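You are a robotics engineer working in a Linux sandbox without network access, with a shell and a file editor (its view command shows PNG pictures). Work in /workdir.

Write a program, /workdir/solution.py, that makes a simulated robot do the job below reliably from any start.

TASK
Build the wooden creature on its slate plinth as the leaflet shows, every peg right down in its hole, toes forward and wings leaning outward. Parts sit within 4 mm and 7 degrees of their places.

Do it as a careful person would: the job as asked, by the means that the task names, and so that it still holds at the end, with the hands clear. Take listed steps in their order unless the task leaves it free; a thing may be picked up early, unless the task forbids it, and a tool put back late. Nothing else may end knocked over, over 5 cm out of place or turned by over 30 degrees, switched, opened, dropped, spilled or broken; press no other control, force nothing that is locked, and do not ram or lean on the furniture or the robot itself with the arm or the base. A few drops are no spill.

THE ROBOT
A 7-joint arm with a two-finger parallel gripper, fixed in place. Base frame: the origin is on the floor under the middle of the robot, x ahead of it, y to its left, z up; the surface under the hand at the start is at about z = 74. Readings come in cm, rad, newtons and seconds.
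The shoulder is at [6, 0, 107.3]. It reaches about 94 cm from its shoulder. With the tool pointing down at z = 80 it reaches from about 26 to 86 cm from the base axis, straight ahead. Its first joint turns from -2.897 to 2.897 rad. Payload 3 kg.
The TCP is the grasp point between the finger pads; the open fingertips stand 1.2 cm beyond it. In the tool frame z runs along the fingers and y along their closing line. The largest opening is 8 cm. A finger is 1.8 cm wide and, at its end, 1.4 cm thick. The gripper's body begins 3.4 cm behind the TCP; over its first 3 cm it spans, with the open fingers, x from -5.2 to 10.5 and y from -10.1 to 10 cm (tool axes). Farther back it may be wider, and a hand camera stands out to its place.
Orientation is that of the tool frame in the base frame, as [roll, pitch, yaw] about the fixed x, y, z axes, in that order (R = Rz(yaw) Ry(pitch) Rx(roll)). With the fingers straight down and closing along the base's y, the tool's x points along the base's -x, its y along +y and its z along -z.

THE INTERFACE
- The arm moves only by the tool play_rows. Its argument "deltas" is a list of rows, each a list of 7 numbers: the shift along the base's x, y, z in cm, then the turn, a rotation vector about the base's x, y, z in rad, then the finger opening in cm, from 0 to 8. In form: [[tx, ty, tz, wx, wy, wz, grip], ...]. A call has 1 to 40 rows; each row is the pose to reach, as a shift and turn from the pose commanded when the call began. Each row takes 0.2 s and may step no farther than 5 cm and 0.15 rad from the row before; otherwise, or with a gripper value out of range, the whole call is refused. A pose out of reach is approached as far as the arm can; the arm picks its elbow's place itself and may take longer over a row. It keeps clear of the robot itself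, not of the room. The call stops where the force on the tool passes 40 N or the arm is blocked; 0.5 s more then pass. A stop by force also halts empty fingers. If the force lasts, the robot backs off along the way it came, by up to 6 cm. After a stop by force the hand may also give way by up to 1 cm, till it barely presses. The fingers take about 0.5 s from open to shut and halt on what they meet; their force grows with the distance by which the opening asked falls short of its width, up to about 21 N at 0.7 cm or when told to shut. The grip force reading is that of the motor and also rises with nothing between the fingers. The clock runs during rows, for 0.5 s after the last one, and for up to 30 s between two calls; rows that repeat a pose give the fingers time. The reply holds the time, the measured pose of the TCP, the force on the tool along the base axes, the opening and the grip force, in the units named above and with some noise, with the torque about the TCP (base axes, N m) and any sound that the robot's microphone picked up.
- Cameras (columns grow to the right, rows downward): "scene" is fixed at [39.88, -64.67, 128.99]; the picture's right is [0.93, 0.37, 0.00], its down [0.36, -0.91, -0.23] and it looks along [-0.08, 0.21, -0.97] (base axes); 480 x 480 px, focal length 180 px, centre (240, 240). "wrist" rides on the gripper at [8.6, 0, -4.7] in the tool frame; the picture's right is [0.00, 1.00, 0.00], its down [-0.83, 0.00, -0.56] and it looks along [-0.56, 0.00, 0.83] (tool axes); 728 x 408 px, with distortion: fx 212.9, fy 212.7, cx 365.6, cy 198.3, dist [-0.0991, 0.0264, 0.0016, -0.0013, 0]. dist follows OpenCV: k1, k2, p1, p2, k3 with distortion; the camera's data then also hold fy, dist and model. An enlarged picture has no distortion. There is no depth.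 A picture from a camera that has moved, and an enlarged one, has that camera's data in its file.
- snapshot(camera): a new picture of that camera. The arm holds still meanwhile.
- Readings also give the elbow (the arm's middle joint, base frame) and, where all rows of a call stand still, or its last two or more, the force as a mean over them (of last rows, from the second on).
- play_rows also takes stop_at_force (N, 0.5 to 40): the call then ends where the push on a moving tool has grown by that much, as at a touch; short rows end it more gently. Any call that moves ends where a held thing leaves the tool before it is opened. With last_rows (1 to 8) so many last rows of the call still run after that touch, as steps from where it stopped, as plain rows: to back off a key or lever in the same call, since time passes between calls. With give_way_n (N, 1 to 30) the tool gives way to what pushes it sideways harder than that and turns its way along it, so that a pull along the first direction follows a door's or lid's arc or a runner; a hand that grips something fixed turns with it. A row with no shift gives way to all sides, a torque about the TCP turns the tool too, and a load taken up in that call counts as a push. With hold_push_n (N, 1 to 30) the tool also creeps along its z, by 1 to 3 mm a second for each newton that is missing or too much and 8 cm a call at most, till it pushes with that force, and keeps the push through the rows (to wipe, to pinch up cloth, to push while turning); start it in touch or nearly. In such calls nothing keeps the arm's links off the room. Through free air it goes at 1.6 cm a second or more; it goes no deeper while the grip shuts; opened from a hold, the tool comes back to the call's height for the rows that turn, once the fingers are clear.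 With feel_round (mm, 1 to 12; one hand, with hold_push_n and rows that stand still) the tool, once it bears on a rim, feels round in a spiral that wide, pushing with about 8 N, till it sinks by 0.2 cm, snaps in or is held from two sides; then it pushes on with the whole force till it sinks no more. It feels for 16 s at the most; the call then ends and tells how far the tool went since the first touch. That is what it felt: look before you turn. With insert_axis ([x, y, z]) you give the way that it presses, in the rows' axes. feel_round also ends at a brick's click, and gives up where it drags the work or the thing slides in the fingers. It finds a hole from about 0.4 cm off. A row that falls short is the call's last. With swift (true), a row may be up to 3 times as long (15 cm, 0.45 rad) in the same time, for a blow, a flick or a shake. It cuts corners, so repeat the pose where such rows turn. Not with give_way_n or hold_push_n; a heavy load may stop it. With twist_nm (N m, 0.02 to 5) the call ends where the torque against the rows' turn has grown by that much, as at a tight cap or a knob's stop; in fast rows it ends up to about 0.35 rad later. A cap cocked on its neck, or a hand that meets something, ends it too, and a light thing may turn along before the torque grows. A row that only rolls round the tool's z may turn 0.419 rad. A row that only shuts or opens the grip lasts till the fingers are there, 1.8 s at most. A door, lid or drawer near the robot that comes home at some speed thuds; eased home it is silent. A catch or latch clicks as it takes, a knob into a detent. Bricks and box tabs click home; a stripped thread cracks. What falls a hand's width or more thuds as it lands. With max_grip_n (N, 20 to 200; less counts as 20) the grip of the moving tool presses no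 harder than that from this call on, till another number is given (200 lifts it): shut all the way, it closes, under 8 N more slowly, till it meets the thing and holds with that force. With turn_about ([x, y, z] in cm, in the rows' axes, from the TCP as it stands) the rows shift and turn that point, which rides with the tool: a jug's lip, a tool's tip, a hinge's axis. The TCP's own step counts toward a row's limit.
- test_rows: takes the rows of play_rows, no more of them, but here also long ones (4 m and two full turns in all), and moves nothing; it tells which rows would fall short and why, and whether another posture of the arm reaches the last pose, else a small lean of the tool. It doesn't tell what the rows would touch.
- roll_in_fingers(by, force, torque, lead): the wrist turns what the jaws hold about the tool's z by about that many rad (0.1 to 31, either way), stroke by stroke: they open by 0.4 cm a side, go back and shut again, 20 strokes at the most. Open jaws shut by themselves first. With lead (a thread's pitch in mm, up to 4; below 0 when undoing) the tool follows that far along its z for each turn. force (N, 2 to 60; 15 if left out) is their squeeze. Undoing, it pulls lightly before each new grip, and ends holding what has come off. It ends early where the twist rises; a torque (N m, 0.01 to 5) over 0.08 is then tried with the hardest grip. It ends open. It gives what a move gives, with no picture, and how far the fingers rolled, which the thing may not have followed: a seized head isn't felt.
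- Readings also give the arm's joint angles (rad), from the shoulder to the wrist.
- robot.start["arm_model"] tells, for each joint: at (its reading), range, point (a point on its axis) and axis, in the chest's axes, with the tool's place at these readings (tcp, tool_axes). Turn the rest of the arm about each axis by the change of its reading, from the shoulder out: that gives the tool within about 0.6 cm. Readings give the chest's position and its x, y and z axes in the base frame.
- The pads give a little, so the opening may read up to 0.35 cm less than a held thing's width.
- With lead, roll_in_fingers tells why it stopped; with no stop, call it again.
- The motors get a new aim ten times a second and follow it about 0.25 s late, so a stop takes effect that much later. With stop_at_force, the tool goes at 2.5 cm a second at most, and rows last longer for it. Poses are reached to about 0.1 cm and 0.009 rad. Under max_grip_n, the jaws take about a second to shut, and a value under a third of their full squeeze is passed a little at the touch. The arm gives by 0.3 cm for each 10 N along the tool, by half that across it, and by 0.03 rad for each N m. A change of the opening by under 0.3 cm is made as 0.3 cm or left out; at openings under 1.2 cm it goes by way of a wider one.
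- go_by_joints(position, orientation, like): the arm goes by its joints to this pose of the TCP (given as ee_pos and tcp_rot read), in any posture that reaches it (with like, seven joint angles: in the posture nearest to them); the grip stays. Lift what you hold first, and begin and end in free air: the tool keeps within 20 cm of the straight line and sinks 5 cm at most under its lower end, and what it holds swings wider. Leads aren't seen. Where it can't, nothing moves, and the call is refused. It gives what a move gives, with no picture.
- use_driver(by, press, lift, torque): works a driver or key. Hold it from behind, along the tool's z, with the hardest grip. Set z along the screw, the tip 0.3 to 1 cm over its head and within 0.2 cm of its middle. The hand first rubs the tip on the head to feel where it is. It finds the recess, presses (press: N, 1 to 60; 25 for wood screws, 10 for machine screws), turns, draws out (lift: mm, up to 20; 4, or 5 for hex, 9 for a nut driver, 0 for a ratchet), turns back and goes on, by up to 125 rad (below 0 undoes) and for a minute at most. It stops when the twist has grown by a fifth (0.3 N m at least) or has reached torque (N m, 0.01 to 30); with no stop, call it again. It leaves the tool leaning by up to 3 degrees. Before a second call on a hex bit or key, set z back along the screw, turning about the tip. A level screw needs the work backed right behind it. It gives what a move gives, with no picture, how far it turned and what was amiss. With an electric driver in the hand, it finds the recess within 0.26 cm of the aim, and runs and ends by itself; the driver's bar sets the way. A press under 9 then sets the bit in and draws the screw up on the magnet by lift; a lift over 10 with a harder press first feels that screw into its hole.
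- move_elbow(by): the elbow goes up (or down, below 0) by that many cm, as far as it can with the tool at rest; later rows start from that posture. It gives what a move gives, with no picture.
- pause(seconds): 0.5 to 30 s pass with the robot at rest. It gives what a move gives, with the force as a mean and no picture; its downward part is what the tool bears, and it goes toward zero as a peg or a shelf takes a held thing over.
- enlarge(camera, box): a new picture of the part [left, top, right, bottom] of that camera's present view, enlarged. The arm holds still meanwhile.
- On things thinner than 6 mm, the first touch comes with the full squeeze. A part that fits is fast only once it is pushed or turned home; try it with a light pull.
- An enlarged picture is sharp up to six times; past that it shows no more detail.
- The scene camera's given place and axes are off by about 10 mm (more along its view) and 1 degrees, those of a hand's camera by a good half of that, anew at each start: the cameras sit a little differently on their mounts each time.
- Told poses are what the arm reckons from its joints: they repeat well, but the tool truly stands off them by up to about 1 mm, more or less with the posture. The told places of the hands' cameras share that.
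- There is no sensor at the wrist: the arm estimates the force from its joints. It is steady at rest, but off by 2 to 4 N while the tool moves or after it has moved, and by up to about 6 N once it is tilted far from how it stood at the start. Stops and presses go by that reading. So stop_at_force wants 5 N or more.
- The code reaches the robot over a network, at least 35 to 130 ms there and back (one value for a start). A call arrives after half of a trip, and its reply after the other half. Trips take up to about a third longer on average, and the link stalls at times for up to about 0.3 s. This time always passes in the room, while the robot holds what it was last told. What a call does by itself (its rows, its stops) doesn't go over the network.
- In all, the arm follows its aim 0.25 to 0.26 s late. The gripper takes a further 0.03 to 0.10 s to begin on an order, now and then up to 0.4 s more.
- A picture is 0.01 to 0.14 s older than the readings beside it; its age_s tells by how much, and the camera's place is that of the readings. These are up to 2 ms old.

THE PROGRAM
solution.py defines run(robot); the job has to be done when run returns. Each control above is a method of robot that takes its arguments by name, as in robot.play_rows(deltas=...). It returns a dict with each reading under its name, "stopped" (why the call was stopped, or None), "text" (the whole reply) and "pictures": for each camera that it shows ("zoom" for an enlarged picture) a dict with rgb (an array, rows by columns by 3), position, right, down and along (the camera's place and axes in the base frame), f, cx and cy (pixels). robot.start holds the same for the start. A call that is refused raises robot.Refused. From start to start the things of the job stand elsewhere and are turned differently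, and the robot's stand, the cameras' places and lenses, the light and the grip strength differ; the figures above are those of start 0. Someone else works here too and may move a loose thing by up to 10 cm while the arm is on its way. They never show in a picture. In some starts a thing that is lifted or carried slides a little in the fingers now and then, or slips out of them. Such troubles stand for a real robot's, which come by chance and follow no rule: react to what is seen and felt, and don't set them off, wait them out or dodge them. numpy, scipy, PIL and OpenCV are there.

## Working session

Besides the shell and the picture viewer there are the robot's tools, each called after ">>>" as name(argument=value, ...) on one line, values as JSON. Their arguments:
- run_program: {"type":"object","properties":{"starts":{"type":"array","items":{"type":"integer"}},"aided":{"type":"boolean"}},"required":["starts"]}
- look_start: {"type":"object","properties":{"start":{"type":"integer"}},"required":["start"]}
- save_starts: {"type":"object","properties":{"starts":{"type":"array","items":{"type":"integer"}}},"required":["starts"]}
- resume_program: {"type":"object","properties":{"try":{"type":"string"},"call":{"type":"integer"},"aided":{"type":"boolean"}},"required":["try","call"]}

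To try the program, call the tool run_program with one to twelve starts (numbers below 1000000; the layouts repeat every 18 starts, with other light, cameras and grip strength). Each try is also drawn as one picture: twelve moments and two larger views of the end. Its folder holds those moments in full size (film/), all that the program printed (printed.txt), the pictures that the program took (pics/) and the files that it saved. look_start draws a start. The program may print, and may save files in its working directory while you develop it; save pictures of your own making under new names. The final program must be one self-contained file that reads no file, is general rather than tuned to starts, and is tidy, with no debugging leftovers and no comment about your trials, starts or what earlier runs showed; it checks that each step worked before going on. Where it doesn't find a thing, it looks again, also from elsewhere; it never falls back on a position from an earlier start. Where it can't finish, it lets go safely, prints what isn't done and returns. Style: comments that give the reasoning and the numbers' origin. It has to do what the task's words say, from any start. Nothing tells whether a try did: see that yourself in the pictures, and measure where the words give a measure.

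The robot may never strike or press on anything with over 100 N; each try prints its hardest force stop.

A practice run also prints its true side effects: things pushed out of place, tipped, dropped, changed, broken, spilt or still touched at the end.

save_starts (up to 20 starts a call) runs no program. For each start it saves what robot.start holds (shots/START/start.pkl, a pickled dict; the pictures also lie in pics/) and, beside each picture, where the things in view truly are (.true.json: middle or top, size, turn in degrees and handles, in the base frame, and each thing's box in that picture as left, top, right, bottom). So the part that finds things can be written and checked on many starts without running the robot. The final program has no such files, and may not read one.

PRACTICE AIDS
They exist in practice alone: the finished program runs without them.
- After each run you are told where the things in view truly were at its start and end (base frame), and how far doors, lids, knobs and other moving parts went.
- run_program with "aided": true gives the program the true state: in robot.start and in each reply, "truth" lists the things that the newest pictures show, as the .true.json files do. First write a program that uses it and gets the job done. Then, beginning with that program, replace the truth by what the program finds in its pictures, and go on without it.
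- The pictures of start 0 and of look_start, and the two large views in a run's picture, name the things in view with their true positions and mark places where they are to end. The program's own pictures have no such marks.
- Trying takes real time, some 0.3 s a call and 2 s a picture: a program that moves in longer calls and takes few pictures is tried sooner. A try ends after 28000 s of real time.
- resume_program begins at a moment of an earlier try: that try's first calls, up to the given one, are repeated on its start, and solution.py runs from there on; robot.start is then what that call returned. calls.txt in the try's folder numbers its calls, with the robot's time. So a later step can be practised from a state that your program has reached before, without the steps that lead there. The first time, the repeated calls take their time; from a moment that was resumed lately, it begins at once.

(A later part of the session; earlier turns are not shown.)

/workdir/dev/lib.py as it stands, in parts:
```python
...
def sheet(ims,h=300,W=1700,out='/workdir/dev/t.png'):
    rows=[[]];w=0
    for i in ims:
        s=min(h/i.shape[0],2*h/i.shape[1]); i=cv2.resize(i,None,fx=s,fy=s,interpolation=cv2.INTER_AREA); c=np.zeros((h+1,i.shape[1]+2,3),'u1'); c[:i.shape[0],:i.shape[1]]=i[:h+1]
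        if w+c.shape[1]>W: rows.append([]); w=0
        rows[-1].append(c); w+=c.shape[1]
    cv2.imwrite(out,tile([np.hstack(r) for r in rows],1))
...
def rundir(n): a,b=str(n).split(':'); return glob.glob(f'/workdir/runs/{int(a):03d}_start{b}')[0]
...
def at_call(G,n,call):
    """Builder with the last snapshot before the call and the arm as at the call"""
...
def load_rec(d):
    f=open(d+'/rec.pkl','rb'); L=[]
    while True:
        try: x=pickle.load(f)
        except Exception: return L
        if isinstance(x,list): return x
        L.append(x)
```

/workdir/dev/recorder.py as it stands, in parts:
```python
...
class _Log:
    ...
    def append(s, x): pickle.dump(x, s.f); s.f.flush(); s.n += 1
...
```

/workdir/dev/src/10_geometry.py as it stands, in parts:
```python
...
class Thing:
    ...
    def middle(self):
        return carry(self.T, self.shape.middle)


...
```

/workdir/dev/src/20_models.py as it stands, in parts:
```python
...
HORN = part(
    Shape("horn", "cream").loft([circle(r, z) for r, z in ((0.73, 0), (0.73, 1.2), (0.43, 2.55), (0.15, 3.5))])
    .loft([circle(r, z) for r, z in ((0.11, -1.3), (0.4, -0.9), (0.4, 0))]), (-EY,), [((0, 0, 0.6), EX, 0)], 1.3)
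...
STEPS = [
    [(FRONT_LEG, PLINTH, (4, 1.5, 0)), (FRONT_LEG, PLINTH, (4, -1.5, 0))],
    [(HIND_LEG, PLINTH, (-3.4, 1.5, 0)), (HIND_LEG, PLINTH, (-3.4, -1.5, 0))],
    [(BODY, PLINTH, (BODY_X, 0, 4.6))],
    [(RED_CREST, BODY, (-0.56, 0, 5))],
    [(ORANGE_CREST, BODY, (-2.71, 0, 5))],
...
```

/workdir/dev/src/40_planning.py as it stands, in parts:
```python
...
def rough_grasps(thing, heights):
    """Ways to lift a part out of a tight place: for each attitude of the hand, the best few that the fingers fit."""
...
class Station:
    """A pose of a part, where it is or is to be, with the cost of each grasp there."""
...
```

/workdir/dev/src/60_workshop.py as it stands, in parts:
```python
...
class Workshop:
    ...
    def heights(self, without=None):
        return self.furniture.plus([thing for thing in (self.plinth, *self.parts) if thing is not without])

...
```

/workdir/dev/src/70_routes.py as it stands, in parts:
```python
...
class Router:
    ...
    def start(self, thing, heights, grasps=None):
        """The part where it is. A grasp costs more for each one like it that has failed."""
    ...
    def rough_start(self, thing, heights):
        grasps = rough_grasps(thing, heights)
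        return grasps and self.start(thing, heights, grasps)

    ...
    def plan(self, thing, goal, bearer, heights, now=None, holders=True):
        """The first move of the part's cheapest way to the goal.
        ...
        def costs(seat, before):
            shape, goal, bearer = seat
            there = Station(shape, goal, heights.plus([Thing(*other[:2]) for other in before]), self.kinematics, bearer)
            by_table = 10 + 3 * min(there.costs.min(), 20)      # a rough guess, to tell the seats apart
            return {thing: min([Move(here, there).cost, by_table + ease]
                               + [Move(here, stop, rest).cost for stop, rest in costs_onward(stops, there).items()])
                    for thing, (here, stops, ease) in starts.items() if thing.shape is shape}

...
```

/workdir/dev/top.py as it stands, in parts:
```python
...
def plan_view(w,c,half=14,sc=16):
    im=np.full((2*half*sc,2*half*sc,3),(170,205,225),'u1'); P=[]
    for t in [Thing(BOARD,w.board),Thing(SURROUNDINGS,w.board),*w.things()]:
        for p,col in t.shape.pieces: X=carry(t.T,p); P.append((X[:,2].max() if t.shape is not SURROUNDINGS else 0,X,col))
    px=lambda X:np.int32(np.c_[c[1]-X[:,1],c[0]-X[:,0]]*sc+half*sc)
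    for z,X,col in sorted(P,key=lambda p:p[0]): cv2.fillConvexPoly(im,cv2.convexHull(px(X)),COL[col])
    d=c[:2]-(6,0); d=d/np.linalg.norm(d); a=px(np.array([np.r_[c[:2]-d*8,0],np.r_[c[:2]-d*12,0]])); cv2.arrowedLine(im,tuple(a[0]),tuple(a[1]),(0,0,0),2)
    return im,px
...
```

>>> run_program(starts=[37,53,52,40,41,44])

```text
start 37: the program ran to its end; ended at 2125 s after 1308 calls; force stops 0; side effects: none; picture: runs/033_start37/film.png
truly, at the start (base frame, cm): slim front leg middle [70.0, 7.7, 75.3], turned 116.0 degrees; slim front leg middle [82.7, 42.1, 75.0], turned -170.0 degrees; big hind leg middle [65.8, 18.2, 78.0], turned 94.0 degrees; big hind leg middle [79.8, -5.1, 78.0], turned -34.0 degrees; creature body middle [56.0, -8.6, 77.1], turned -90.0 degrees; creature neck middle [68.6, 37.1, 75.8], turned 179.0 degrees; plumed tail middle [75.0, -3.8, 79.7], turned -90.0 degrees; red crest middle [65.0, -20.1, 77.1], turned -90.0 degrees; orange crest middle [56.0, -20.6, 76.6], turned -90.0 degrees; left wing middle [70.1, -16.0, 74.9], turned 0.0 degrees; right wing middle [71.7, 50.9, 75.0], turned -135.0 degrees; yellow ruff middle [56.0, 37.5, 75.9], turned -90.0 degrees; creature head middle [55.5, 50.8, 76.1], turned -138.0 degrees; cream horn middle [45.2, 26.7, 74.7], turned 67.0 degrees
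truly, at the end (base frame, cm): slim front leg middle [60.0, 16.1, 79.4], turned -90.0 degrees; big hind leg middle [60.0, 8.5, 79.4], turned -90.0 degrees; big hind leg middle [57.0, 8.5, 79.4], turned -90.0 degrees; creature body middle [58.5, 11.9, 84.3], turned -90.0 degrees; creature neck middle [58.5, 16.9, 88.5], turned -90.0 degrees; plumed tail middle [58.5, 4.2, 90.0], turned -90.0 degrees; red crest middle [58.5, 11.2, 87.5], turned -90.0 degrees; left wing middle [55.7, 11.3, 89.8], turned -90.0 degrees; right wing middle [79.6, 51.2, 74.5], turned -123.0 degrees; yellow ruff middle [56.0, 37.5, 75.9], turned -90.0 degrees; creature head middle [55.5, 50.8, 76.1], turned -138.0 degrees; cream horn middle [45.2, 26.7, 74.7], turned 67.0 degrees; cream horn middle [79.4, 48.4, 75.3], turned 46.0 degrees; slate plinth middle [58.5, 12.0, 75.9], turned -90.0 degrees; model parts board middle [66.0, 12.0, 75.2], turned -90.0 degrees
Setback: the front leg is no longer where it was
Setback: there is no way to take the right wing to its seat
Setback: there is no way to take the right wing to its seat
Setback: there is no way to take the right wing to its seat
Setback: there is no way to take the right wing to its seat
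Setback: there is no way to take the right wing to its seat
Setback: there is no way to take the right wing to its seat
Setback: there is no way to take the right wing to its seat
Setback: there is no way to take the right wing to its seat
Setback: there is no way to take the right wing to its seat
Setback: there is no way to take the right wing to its seat
Setback: there is no way to take the right wing to its seat
Setback: there is no way to take the right wing to its seat
Setback: there is no way to take the right wing to its seat
Not built in: right wing, ruff, head, horn, horn.
wall 2223 cpu 500 MB 396

start 53: the program ran to its end; ended at 2956 s after 2545 calls; force stops 0; side effects: none; picture: runs/033_start53/film.png
truly, at the start (base frame, cm): slim front leg middle [75.1, 0.4, 75.3], turned 85.0 degrees; slim front leg middle [70.3, 36.1, 75.3], turned -86.0 degrees; big hind leg middle [69.3, -2.9, 78.0], turned 49.0 degrees; big hind leg middle [71.5, 10.2, 78.0], turned -10.0 degrees; creature body middle [56.0, -13.5, 77.1], turned -90.0 degrees; creature neck middle [70.4, 40.9, 75.8], turned -69.0 degrees; plumed tail middle [75.0, -8.8, 79.7], turned -90.0 degrees; red crest middle [65.0, -25.1, 77.1], turned -90.0 degrees; orange crest middle [56.0, -25.5, 76.6], turned -90.0 degrees; left wing middle [72.6, -15.4, 74.9], turned -34.0 degrees; right wing middle [81.4, 44.9, 75.2], turned -61.0 degrees; yellow ruff middle [56.0, 32.5, 75.9], turned -90.0 degrees; creature head middle [38.7, 32.5, 75.7], turned -122.0 degrees; cream horn middle [49.3, 21.3, 74.7], turned -78.0 degrees
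truly, at the end (base frame, cm): slim front leg middle [57.0, 11.2, 79.4], turned -90.0 degrees; big hind leg middle [60.0, 3.6, 79.4], turned -89.0 degrees; big hind leg middle [57.0, 3.6, 79.4], turned -90.0 degrees; creature body middle [58.5, 7.0, 84.3], turned -90.0 degrees; creature neck middle [58.5, 12.0, 88.5], turned -90.0 degrees; plumed tail middle [58.5, -0.7, 90.0], turned -90.0 degrees; left wing middle [55.7, 6.3, 89.8], turned -90.0 degrees; right wing middle [57.3, 5.5, 90.1], turned -166.0 degrees; yellow ruff middle [56.0, 32.5, 75.9], turned -90.0 degrees; creature head middle [38.7, 32.5, 75.7], turned -122.0 degrees; cream horn middle [49.3, 21.3, 74.7], turned -78.0 degrees; cream horn middle [77.7, 28.1, 75.3], turned -96.0 degrees; slate plinth middle [58.5, 7.0, 75.9], turned -90.0 degrees; model parts board middle [66.0, 7.0, 75.2], turned -90.0 degrees
Setback: the front leg slipped out of the fingers
Setback: the arm was stopped on its way (stopped in row 5: the held thing left the tool; the commanded pose is now the measured one)
Setback: the arm was stopped on its way up (stopped in row 7: the held thing left the tool; the commanded pose is now the measured one)
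Setback: the left wing slipped out of the fingers
Setback: the arm was stopped on its way (stopped in row 25: the held thing left the tool; the commanded pose is now the measured one)
Setback: the right wing slipped out of the fingers
Setback: the red crest is not to be found
Setback: the red crest is not to be found
Setback: the red crest is not to be found
Setback: the red crest is not to be found
Setback: the red crest is not to be found
Setback: the red crest is not to be found
Setback: the red crest is not to be found
Setback: the red crest is not to be found
Not built in: red crest, orange crest, right wing, ruff, head, horn, horn.
wall 2765 cpu 380 MB 384

start 52: the program ran to its end; ended at 1870 s after 1453 calls; force stops 0; side effects: none; picture: runs/033_start52/film.png
truly, at the start (base frame, cm): slim front leg middle [44.9, -58.6, 75.3], turned 120.0 degrees; slim front leg middle [69.0, -45.1, 75.3], turned -110.0 degrees; big hind leg middle [54.0, -49.4, 78.0], turned -125.0 degrees; big hind leg middle [41.8, -50.5, 78.0], turned 45.0 degrees; creature body middle [22.9, -56.3, 77.1], turned -135.0 degrees; creature neck middle [77.7, -35.0, 75.8], turned 21.0 degrees; plumed tail middle [39.7, -66.4, 79.7], turned -135.0 degrees; red crest middle [21.1, -70.8, 77.1], turned -135.0 degrees; orange crest middle [14.5, -64.7, 76.6], turned -135.0 degrees; left wing middle [28.6, -73.0, 76.0], turned -139.0 degrees; right wing middle [76.0, -23.2, 75.6], turned -29.0 degrees; yellow ruff middle [55.5, -23.7, 75.9], turned -135.0 degrees; creature head middle [37.3, -13.5, 75.7], turned 22.0 degrees; cream horn middle [64.5, -16.4, 75.3], turned 161.0 degrees; cream horn middle [77.6, -29.7, 75.3], turned 37.0 degrees
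truly, at the end (base frame, cm): slim front leg middle [41.1, -39.5, 79.4], turned -135.0 degrees; slim front leg middle [43.2, -41.6, 79.4], turned -135.0 degrees; creature body middle [39.2, -43.5, 84.3], turned -135.0 degrees; creature neck middle [42.8, -40.0, 88.5], turned -135.0 degrees; plumed tail middle [33.8, -48.9, 90.0], turned -135.0 degrees; red crest middle [38.7, -44.0, 87.5], turned -135.0 degrees; left wing middle [36.7, -42.0, 89.8], turned -135.0 degrees; right wing middle [75.6, -27.0, 75.6], turned 74.0 degrees; yellow ruff middle [55.5, -23.7, 75.9], turned -135.0 degrees; creature head middle [37.3, -13.5, 75.7], turned 22.0 degrees; cream horn middle [64.5, -16.4, 75.3], turned 161.0 degrees; cream horn middle [77.8, -29.8, 75.3], turned 38.0 degrees
Setback: the arm was stopped on its way (stopped in row 4: the held thing left the tool; the commanded pose is now the measured one)
Setback: the arm was stopped on its way (stopped in row 17: the held thing left the tool; the commanded pose is now the measured one)
Setback: the fingers did not close on the right wing as they should
Setback: the right wing is not where it was
Setback: the right wing is not where it was
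Setback: the right wing is not where it was
Setback: the right wing is not where it was
Setback: the right wing is not where it was
Setback: the right wing is not where it was
Setback: the right wing is not where it was
Setback: the right wing is not where it was
Setback: the right wing is not where it was
Setback: the right wing is not where it was
Setback: the right wing is not where it was
Not built in: right wing, ruff, head, horn, horn.
wall 1978 cpu 398 MB 392

start 40: the program ran to its end; ended at 1194 s after 930 calls; force stops 0; side effects: none; picture: runs/033_start40/film.png
truly, at the start (base frame, cm): slim front leg middle [70.9, -1.2, 75.3], turned -178.0 degrees; slim front leg middle [76.7, 10.9, 75.3], turned 24.0 degrees; big hind leg middle [80.7, -22.6, 78.0], turned 84.0 degrees; big hind leg middle [78.1, -0.7, 78.0], turned 79.0 degrees; creature body middle [56.0, -28.5, 77.1], turned -90.0 degrees; creature neck middle [67.4, 26.4, 75.8], turned 68.0 degrees; plumed tail middle [75.0, -23.8, 79.7], turned -90.0 degrees; red crest middle [65.0, -40.1, 77.1], turned -90.0 degrees; orange crest middle [56.0, -40.5, 76.6], turned -90.0 degrees; left wing middle [82.4, -31.5, 74.7], turned 179.0 degrees; right wing middle [80.6, 21.9, 75.1], turned -4.0 degrees; yellow ruff middle [56.0, 17.5, 75.9], turned -90.0 degrees; creature head middle [55.0, 9.5, 76.3], turned -169.0 degrees; cream horn middle [51.7, 24.8, 75.3], turned -55.0 degrees; cream horn middle [71.6, 15.9, 75.3], turned -176.0 degrees; slate plinth middle [58.5, -8.0, 75.9], turned -90.0 degrees
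truly, at the end (base frame, cm): slim front leg middle [57.0, -3.9, 79.4], turned -90.0 degrees; slim front leg middle [60.0, -3.9, 79.4], turned -90.0 degrees; big hind leg middle [57.0, -11.4, 79.4], turned -90.0 degrees; creature body middle [58.5, -8.0, 84.3], turned -90.0 degrees; creature neck middle [58.5, -3.0, 88.5], turned -90.0 degrees; plumed tail middle [58.6, -15.7, 90.0], turned -90.0 degrees; red crest middle [58.5, -8.7, 87.5], turned -91.0 degrees; orange crest middle [58.5, -10.8, 87.0], turned -90.0 degrees; left wing middle [55.7, -8.7, 89.8], turned -90.0 degrees; right wing middle [61.4, -8.7, 89.8], turned -90.0 degrees; yellow ruff middle [58.6, -2.0, 90.4], turned -90.0 degrees; creature head middle [58.5, -0.5, 92.4], turned -90.0 degrees; cream horn middle [57.5, -2.2, 95.3], turned -56.0 degrees; cream horn middle [59.6, -2.2, 95.3], turned -135.0 degrees; slate plinth middle [58.5, -8.0, 75.9], turned -90.0 degrees; model parts board middle [66.0, -8.0, 75.2], turned -90.0 degrees
The creature is built.
wall 1390 cpu 177 MB 347

start 41: the program ran to its end; ended at 1418 s after 1089 calls; force stops 0; side effects: none; picture: runs/033_start41/film.png
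truly, at the start (base frame, cm): slim front leg middle [79.6, 17.9, 75.3], turned 69.0 degrees; slim front leg middle [70.2, 26.8, 75.3], turned 64.0 degrees; big hind leg middle [79.1, -4.7, 78.0], turned 104.0 degrees; big hind leg middle [73.1, 3.0, 78.0], turned 67.0 degrees; creature body middle [56.0, -18.5, 77.1], turned -90.0 degrees; creature neck middle [61.9, 33.4, 75.8], turned -143.0 degrees; plumed tail middle [75.0, -13.8, 79.7], turned -90.0 degrees; red crest middle [65.0, -30.1, 77.1], turned -90.0 degrees; orange crest middle [56.0, -30.5, 76.6], turned -90.0 degrees; left wing middle [81.7, -25.0, 74.6], turned -142.0 degrees; right wing middle [78.9, 26.1, 74.8], turned -94.0 degrees; yellow ruff middle [56.0, 27.5, 75.9], turned -90.0 degrees; creature head middle [47.6, 3.7, 75.9], turned 27.0 degrees; cream horn middle [51.1, 22.9, 75.3], turned -43.0 degrees; cream horn middle [63.9, 19.4, 75.3], turned -99.0 degrees; slate plinth middle [58.5, 2.0, 75.9], turned -90.0 degrees
truly, at the end (base frame, cm): slim front leg middle [57.0, 6.1, 79.4], turned -90.0 degrees; big hind leg middle [57.0, -1.4, 79.4], turned -90.0 degrees; big hind leg middle [60.0, -1.4, 79.4], turned -90.0 degrees; creature body middle [58.5, 2.0, 84.3], turned -90.0 degrees; creature neck middle [58.5, 7.1, 88.5], turned -90.0 degrees; plumed tail middle [58.6, -5.6, 90.0], turned -90.0 degrees; red crest middle [58.5, 1.3, 87.5], turned -90.0 degrees; orange crest middle [58.5, -0.8, 87.0], turned -90.0 degrees; left wing middle [55.7, 1.3, 89.8], turned -90.0 degrees; right wing middle [61.3, 1.3, 89.8], turned -90.0 degrees; yellow ruff middle [58.5, 8.0, 90.4], turned -90.0 degrees; creature head middle [58.5, 9.5, 92.4], turned -90.0 degrees; cream horn middle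 [59.6, 7.8, 95.3], turned -140.0 degrees; cream horn middle [57.5, 7.8, 95.3], turned -45.0 degrees; slate plinth middle [58.5, 2.0, 75.9], turned -90.0 degrees; model parts board middle [66.0, 2.0, 75.2], turned -90.0 degrees
Setback: the arm can't change its posture
The creature is built.
wall 1672 cpu 205 MB 397

start 44: the program ran to its end; ended at 2258 s after 1531 calls; force stops 0; side effects: none; picture: runs/033_start44/film.png
truly, at the start (base frame, cm): slim front leg middle [73.2, 38.3, 75.3], turned 78.0 degrees; slim front leg middle [69.6, 58.9, 75.3], turned 134.0 degrees; big hind leg middle [66.3, 27.8, 78.0], turned 97.0 degrees; big hind leg middle [70.4, 10.4, 78.0], turned -72.0 degrees; creature body middle [56.0, 6.4, 77.1], turned -90.0 degrees; creature neck middle [78.3, 48.9, 75.8], turned -93.0 degrees; plumed tail middle [75.0, 11.2, 79.7], turned -90.0 degrees; red crest middle [65.0, -5.1, 77.1], turned -90.0 degrees; orange crest middle [56.0, -5.6, 76.6], turned -90.0 degrees; left wing middle [80.5, 8.7, 74.7], turned -46.0 degrees; right wing middle [65.9, 50.9, 76.2], turned -30.0 degrees; yellow ruff middle [56.0, 52.5, 75.9], turned -90.0 degrees; creature head middle [58.7, 40.9, 76.3], turned -38.0 degrees; cream horn middle [42.8, 58.1, 74.7], turned 116.0 degrees; cream horn middle [79.6, 44.0, 75.3], turned 18.0 degrees; folded red t-shirt middle [60.0, -26.5, 77.1], turned -89.0 degrees
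truly, at the end (base frame, cm): slim front leg middle [56.9, 31.1, 79.4], turned -90.0 degrees; big hind leg middle [56.9, 23.6, 79.4], turned -90.0 degrees; creature body middle [58.4, 27.0, 84.3], turned -90.0 degrees; creature neck middle [58.4, 31.9, 88.5], turned -90.0 degrees; plumed tail middle [58.4, 19.3, 90.0], turned -90.0 degrees; red crest middle [58.4, 26.2, 87.5], turned -90.0 degrees; orange crest middle [58.4, 24.1, 87.0], turned -90.0 degrees; left wing middle [55.6, 26.3, 89.8], turned -90.0 degrees; right wing middle [61.2, 26.3, 89.8], turned -90.0 degrees; yellow ruff middle [58.4, 32.8, 90.4], turned -89.0 degrees; creature head middle [58.4, 34.2, 92.5], turned -90.0 degrees; cream horn middle [42.8, 58.1, 74.7], turned 116.0 degrees; cream horn middle [79.6, 44.0, 75.3], turned 18.0 degrees; slate plinth middle [58.4, 27.0, 75.9], turned -90.0 degrees; model parts board middle [66.0, 27.0, 75.2], turned -90.0 degrees
Setback: the front leg is no longer where it was
Setback: there is no way to take the horn to its seat
Setback: there is no way to take the horn to its seat
Setback: there is no way to take the horn to its seat
Setback: there is no way to take the horn to its seat
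Setback: there is no way to take the horn to its seat
Setback: there is no way to take the horn to its seat
Setback: there is no way to take the horn to its seat
Setback: there is no way to take the horn to its seat
Setback: there is no way to take the horn to its seat
Setback: there is no way to take the horn to its seat
Setback: there is no way to take the horn to its seat
Setback: there is no way to take the horn to its seat
Setback: there is no way to take the horn to its seat
Not built in: horn, horn.
wall 2567 cpu 603 MB 410
```

```bash
cd /workdir/dev; grep -nE 'right wing|SHOVE|shoved|in the way' ../runs/033_start37/log.txt | grep -v -E 'TROUBLE|review' | cut -c1-170 | head -30; echo; grep -E 'horn|SHOVE|shoved|in the way' ../runs/033_start44/log.txt | grep -v -E 'TROUBLE|review' | cut -c1-170 | head -16; grep -h -E "FOLLOW|  slid \[" ../runs/033_start{37,44,53}/log.txt | awk 'NR%9<4' | cut -c1-190 | head -24
```

```text
6:[54] make way? right wing 19.7 19.7
237:[609] inspect left wing 3 [('left wing', 0.97), ('right wing', 0.72)]
258:[646] inspect left wing 3 [('left wing', 0.95), ('right wing', 0.09)]
277:[694] inspect right wing 3 [('right wing', 0.87)]
279:[694] SHOVE right wing [76.3 45.9 76.2] [73.1 51.5 76.2] 0
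281:[703]   shoved ([-0.03, 0.01, -0.05], [0.003, 0.0, 0.006]) [-0.8 -2.1 -2.6] None
284:[717] inspect right wing 3 [('right wing', 0.89)]
286:[717] SHOVE right wing [63.9 56.8 75.6] [69.  56.8 75.6] 8
287:[722]   shoved ([-0.54, 0.05, -0.42], [-0.009, -0.0, 0.001]) [-0.1  0.4 -0.8] stopped in row 13: the force on the tool changed by as much as was asked; the commanded 
288:[732] inspect right wing 3 [('right wing', 0.91)]
290:[732] SHOVE right wing [65.2 56.8 75.6] [70.1 59.7 75.6] 8
292:[740]   shoved ([0.09, -0.01, -0.05], [0.006, -0.002, -0.001]) [-1.2 -0.5 -1.6] None
299:[758] inspect right wing 3 [('right wing', 0.93)]
301:[758] SHOVE right wing [66.  56.6 75.6] [71.3 56.6 75.6] 8
302:[763]   shoved ([0.02, -0.19, -0.05], [0.006, 0.003, -0.004]) [-5.1  1.2 -1.1] None
309:[781] inspect right wing 3 [('right wing', 0.72)]
311:[781] MOVE right wing inf p0 w0.6 g1.4 t91/15 cinf/0.2 body
331:[823] inspect right wing 3 [('right wing', 0.7)]
333:[823] SHOVE right wing [70.4 52.9 76.2] [67.8 57.4 76.2] 8
334:[828]   shoved ([-0.05, -0.0, -0.02], [0.003, 0.001, -0.004]) [ 0.2 -0.7 -0.9] None
341:[846] inspect right wing 3 [('right wing', 0.68)]
343:[846] MOVE right wing inf p0 w0.6 g1.4 t90/15 cinf/0.2 body
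362:[885] inspect right wing 3 [('right wing', 0.9)]
364:[885] MOVE right wing inf p0 w0.6 g1.4 t90/15 cinf/0.2 body
384:[927] inspect right wing 3 [('right wing', 0.68)]
386:[927] MOVE right wing inf p0 w0.6 g1.4 t91/15 cinf/0.2 body
406:[969] inspect right wing 3 [('right wing', 0.72)]
408:[969] MOVE right wing inf p0 w0.6 g1.4 t90/15 cinf/0.2 body
428:[1011] inspect right wing 3 [('right wing', 0.67)]
430:[1011] SHOVE right wing [70.5 52.9 76.2] [67.7 57.7 76.2] 8

[51] make way? horn inf inf
[899] inspect horn 3 [('horn', 0.8)]
[899] MOVE horn inf p0 w1.5 g0.7 t90/0 cinf/inf head
[946] inspect horn 3 [('horn', 0.79)]
[946] MOVE horn inf p0 w1.5 g0.7 t90/0 cinf/inf head
[999] inspect horn 3 [('horn', 0.79)]
[999] MOVE horn inf p0 w1.5 g0.7 t90/0 cinf/inf head
[1050] inspect horn 3 [('horn', 0.8)]
[1050] MOVE horn inf p0 w1.5 g0.7 t90/0 cinf/inf head
[1103] inspect horn 3 [('horn', 0.78)]
[1103] MOVE horn inf p0 w1.5 g0.7 t90/0 cinf/inf head
[1158] inspect horn 3 [('horn', 0.8)]
[1158] MOVE horn inf p0 w1.5 g0.7 t90/0 cinf/inf head
[1213] inspect horn 3 [('horn', 0.79)]
[1213] MOVE horn inf p0 w1.5 g0.7 t90/0 cinf/inf head
[1266] inspect horn 3 [('horn', 0.79)]
[78]   slid [(0.83, [0.02, -0.01], 0.001), (0.83, [0.02, -0.01], 0.001), (0.48, [0.02, 2.79], -0.002), (0.36, [-7.07, 0.08], -0.022), (0.31, [-3.99, 2.71], 0.008)]
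[78] FOLLOW plinth 0.04
[78]   slid [(0.79, [0.04, -0.01], -0.0), (0.79, [0.04, -0.01], -0.0), (0.29, [-4.92, 0.04], 0.0), (0.31, [-5.75, 0.04], 0.0), (0.31, [3.71, 0.04], 0.0)]
[852]   slid [(0.7, [0.04, 0.03], 0.002), (0.7, [0.04, 0.03], 0.002), (0.12, [0.09, 2.0], 0.097), (0.1, [2.61, 3.09], 0.022), (0.16, [-0.08, 2.8], 0.0)]
[852] FOLLOW plinth 0.07
[852]   slid [(0.8, [0.05, -0.0], 0.0), (0.8, [0.05, -0.0], 0.0), (0.33, [4.21, 0.05], -0.0), (0.35, [5.74, 0.05], -0.0), (0.14, [0.86, 2.94], -0.095)]
[852] FOLLOW board 0.15
[933] FOLLOW plinth 0.05
[933]   slid [(0.8, [0.03, -0.01], 0.0), (0.8, [0.03, -0.01], 0.0), (0.32, [3.73, 0.05], -0.0), (0.3, [-4.74, 0.05], 0.0), (0.36, [5.72, 0.05], -0.0)]
[933] FOLLOW board 0.12
[975]   slid [(0.7, [0.02, 0.01], 0.002), (0.7, [0.02, 0.01], 0.002), (0.09, [2.59, 3.11], 0.03), (0.24, [-2.28, -0.16], 0.005), (0.21, [2.25, 0.12], 0.026)]
[1040]   slid [(0.8, [0.05, -0.05], 0.0), (0.8, [0.05, -0.05], 0.0), (0.33, [4.1, 0.01], 0.0), (0.3, [-4.75, 0.01], 0.0), (0.36, [5.74, 0.01], -0.0)]
[1040] FOLLOW board 0.15
[1073]   slid [(0.71, [0.03, 0.01], 0.002), (0.71, [0.03, 0.01], 0.002), (0.1, [0.18, 2.08], 0.079), (0.22, [-2.33, -0.11], 0.039), (0.11, [3.05, 3.05], 0.036)]
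[1073] FOLLOW plinth 0.05
[1113] FOLLOW board 0.14
[1154]   slid [(0.71, [0.02, 0.02], 0.002), (0.71, [0.02, 0.02], 0.002), (0.21, [-1.77, -0.11], 0.019), (0.09, [2.63, 3.08], 0.024), (0.16, [-0.11, 2.74], -0.009)]
[1154] FOLLOW plinth 0.05
[1154]   slid [(0.8, [0.03, -0.02], 0.0), (0.8, [0.03, -0.02], 0.0), (0.33, [4.1, 0.03], -0.0), (0.31, [-4.72, 0.04], 0.0), (0.15, [0.88, 2.92], -0.099)]
[1238]   slid [(0.69, [0.02, 0.0], 0.002), (0.7, [0.02, 0.0], 0.002), (0.22, [-1.75, -0.11], 0.019), (0.1, [-0.1, 2.07], 0.095), (0.09, [2.6, 3.09], 0.025)]
[1238] FOLLOW plinth 0.04
[1238]   slid [(0.8, [0.03, -0.04], 0.0), (0.8, [0.03, -0.04], 0.0), (0.33, [4.12, 0.02], -0.001), (0.36, [5.73, 0.01], -0.001), (0.31, [-4.73, 0.02], -0.0)]
[1238] FOLLOW board 0.16
[86] FOLLOW plinth 0.04
```

```bash
cd /workdir/dev; grep -A2 -m1 'inspect horn 3 \[(.horn., 0.8)' ../runs/033_start44/log.txt | cut -c1-200; cat > v8.py <<'E'
from top import *
import time
b=at_call(G,'33:44',899); w=b.shop; R=b.router
seats=STEPS[-1]; ims=[]
for t in [t for t in w.parts if t.shape is HORN]:
    H=w.heights(without=t); print(t.middle, 'r',np.linalg.norm(t.middle[:2]-(6,0)), t.T[:3,2])
    f=R.start(t,H); print(' firm',np.isfinite(f.costs).sum(),f.costs.min())
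    g=rough_grasps(t,H); st=R.rough_start(t,H); print(' rough',len(g.poses),np.isfinite(st.costs).sum(),(st.costs+g.costs).min())
    for seat in seats:
        shape,goal,bearer=b.goal(seat); th=Station(shape,goal,H,w.arm.kinematics,bearer); print('  goal',np.isfinite(th.costs).sum(),th.costs.min(),R.plan(t,goal,bearer,H).dev)
    ims.append(plan_view(w,t.middle,14,12)[0])
L=load_rec(rundir('33:44'))
for k in range(885,899):
    if L[k][0]=='enlarge': ims.append(cv2.imdecode(L[k][2]['pictures']['zoom']['rgb'],1)[...,::-1].copy())
sheet(ims,h=300)
E
OMP_NUM_THREADS=1 python v8.py
```

```text
[899] inspect horn 3 [('horn', 0.8)]
[899]   moved by ([0.12, -0.22, -0.11], [0.03, 0.021, 0.242]) [79.54 44.02 75.35]
[899] MOVE horn inf p0 w1.5 g0.7 t90/0 cinf/inf head
[42.795 58.009 74.765] r 68.69417533340534 [ 0.884  0.463 -0.062]
 firm 234 0.44375303491024826
 rough 4094 2758 1.1570071088114187
  goal 546 0.20002290656637364 6.2 p0 w1.5 g1.1 t8/90 c0.4/2.1 head
  goal 544 0.20002060450279013 7.0 p0 w1.5 g1.1 t8/90 c0.4/3.0 head
[79.489 43.902 75.632] r 85.60403728467674 [ 0.3   -0.954  0.029]
 firm 0 inf
 rough 9276 0 inf
  goal 546 0.20002290656637364 inf p0 w1.5 g0.7 t88/0 cinf/inf head
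  goal 544 0.20002060450279013 inf p0 w1.5 g0.7 t88/0 cinf/inf head
```

```bash
cd /workdir; wc -l dev/src/*.py; ls dev runs | head -150
```

```text
   266 dev/src/10_geometry.py
   185 dev/src/20_models.py
   413 dev/src/30_vision.py
   387 dev/src/40_planning.py
   302 dev/src/50_arm.py
   240 dev/src/60_workshop.py
   212 dev/src/70_routes.py
   207 dev/src/80_handling.py
   234 dev/src/90_run.py
  2446 total
dev:
b1.py
b2.py
base.py
build.sh
c11.py
cal0.py
cal1.py
calls.py
colours.py
d1.py
d2.py
d3.py
d4.py
d5.py
d6.py
e1.py
e2.py
ed.py
far.py
fb.py
fit_Hf1.pkl
fit_Hf2.pkl
fit_Hh1.pkl
fit_Hh2.pkl
fit_Hhorn1.pkl
fit_Hhorn2.pkl
fit_Hneck.pkl
fit_Horange.pkl
fit_Hred.pkl
fit_Htail.pkl
fit_Hw1.pkl
fit_Hw2.pkl
fit_body.pkl
fit_fleg.pkl
fit_head.pkl
fit_hleg.pkl
fit_horn.pkl
fit_neck.pkl
fit_neck2.pkl
fit_orange.pkl
fit_red.pkl
fit_ruff.pkl
fit_tail.pkl
fit_wing.pkl
free.py
g1.py
he3.npy
ih.py
ik1.py
ik2.py
ik3.py
ikdata.pkl
ikt.py
j1.py
j2.py
lay_0.pkl
lay_1.pkl
lay_12.pkl
lay_13.pkl
lay_14.pkl
lay_15.pkl
lay_16.pkl
lay_17.pkl
lay_2.pkl
lay_3.pkl
lay_4.pkl
lay_5.pkl
lay_6.pkl
lay_7.pkl
lay_8.pkl
lay_9.pkl
layouts.pkl
lg.sh
lib.py
m1.py
mk.py
mont.py
params0.py
pt1.py
recorder.py
rect.py
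resume.py
rg.py
rt.py
rt2.py
scene0.png
scene1.png
sf2.py
sf3.py
sf4.py
sf5.py
sf6.py
shapefit.py
sheet.py
showcalls.py
src
src_bak_033
st.py
sv.py
sv2.py
t.png
t1.png
t2.png
tight.py
tight2.py
top.py
tp.py
truths.py
truths.txt
truths2.py
v1.py
v2.py
v3.py
v4.py
v5.py
v6.py
v7.py
v8.py
why.py
wings.py
wings2.py
wrist0.png
wrist1.png
x_all.py
x_close.py
x_close2.py
x_ids.py
x_m.py
x_survey.py
x_tail.py

runs:
002_start1
003_start0
004_start3
005_start3
006_start3
008_start3
009_start3
010_start3
011_start3
012_start0
012_start1
012_start10
012_start3
013_start3
014_start3
015_start0
015_start2
```

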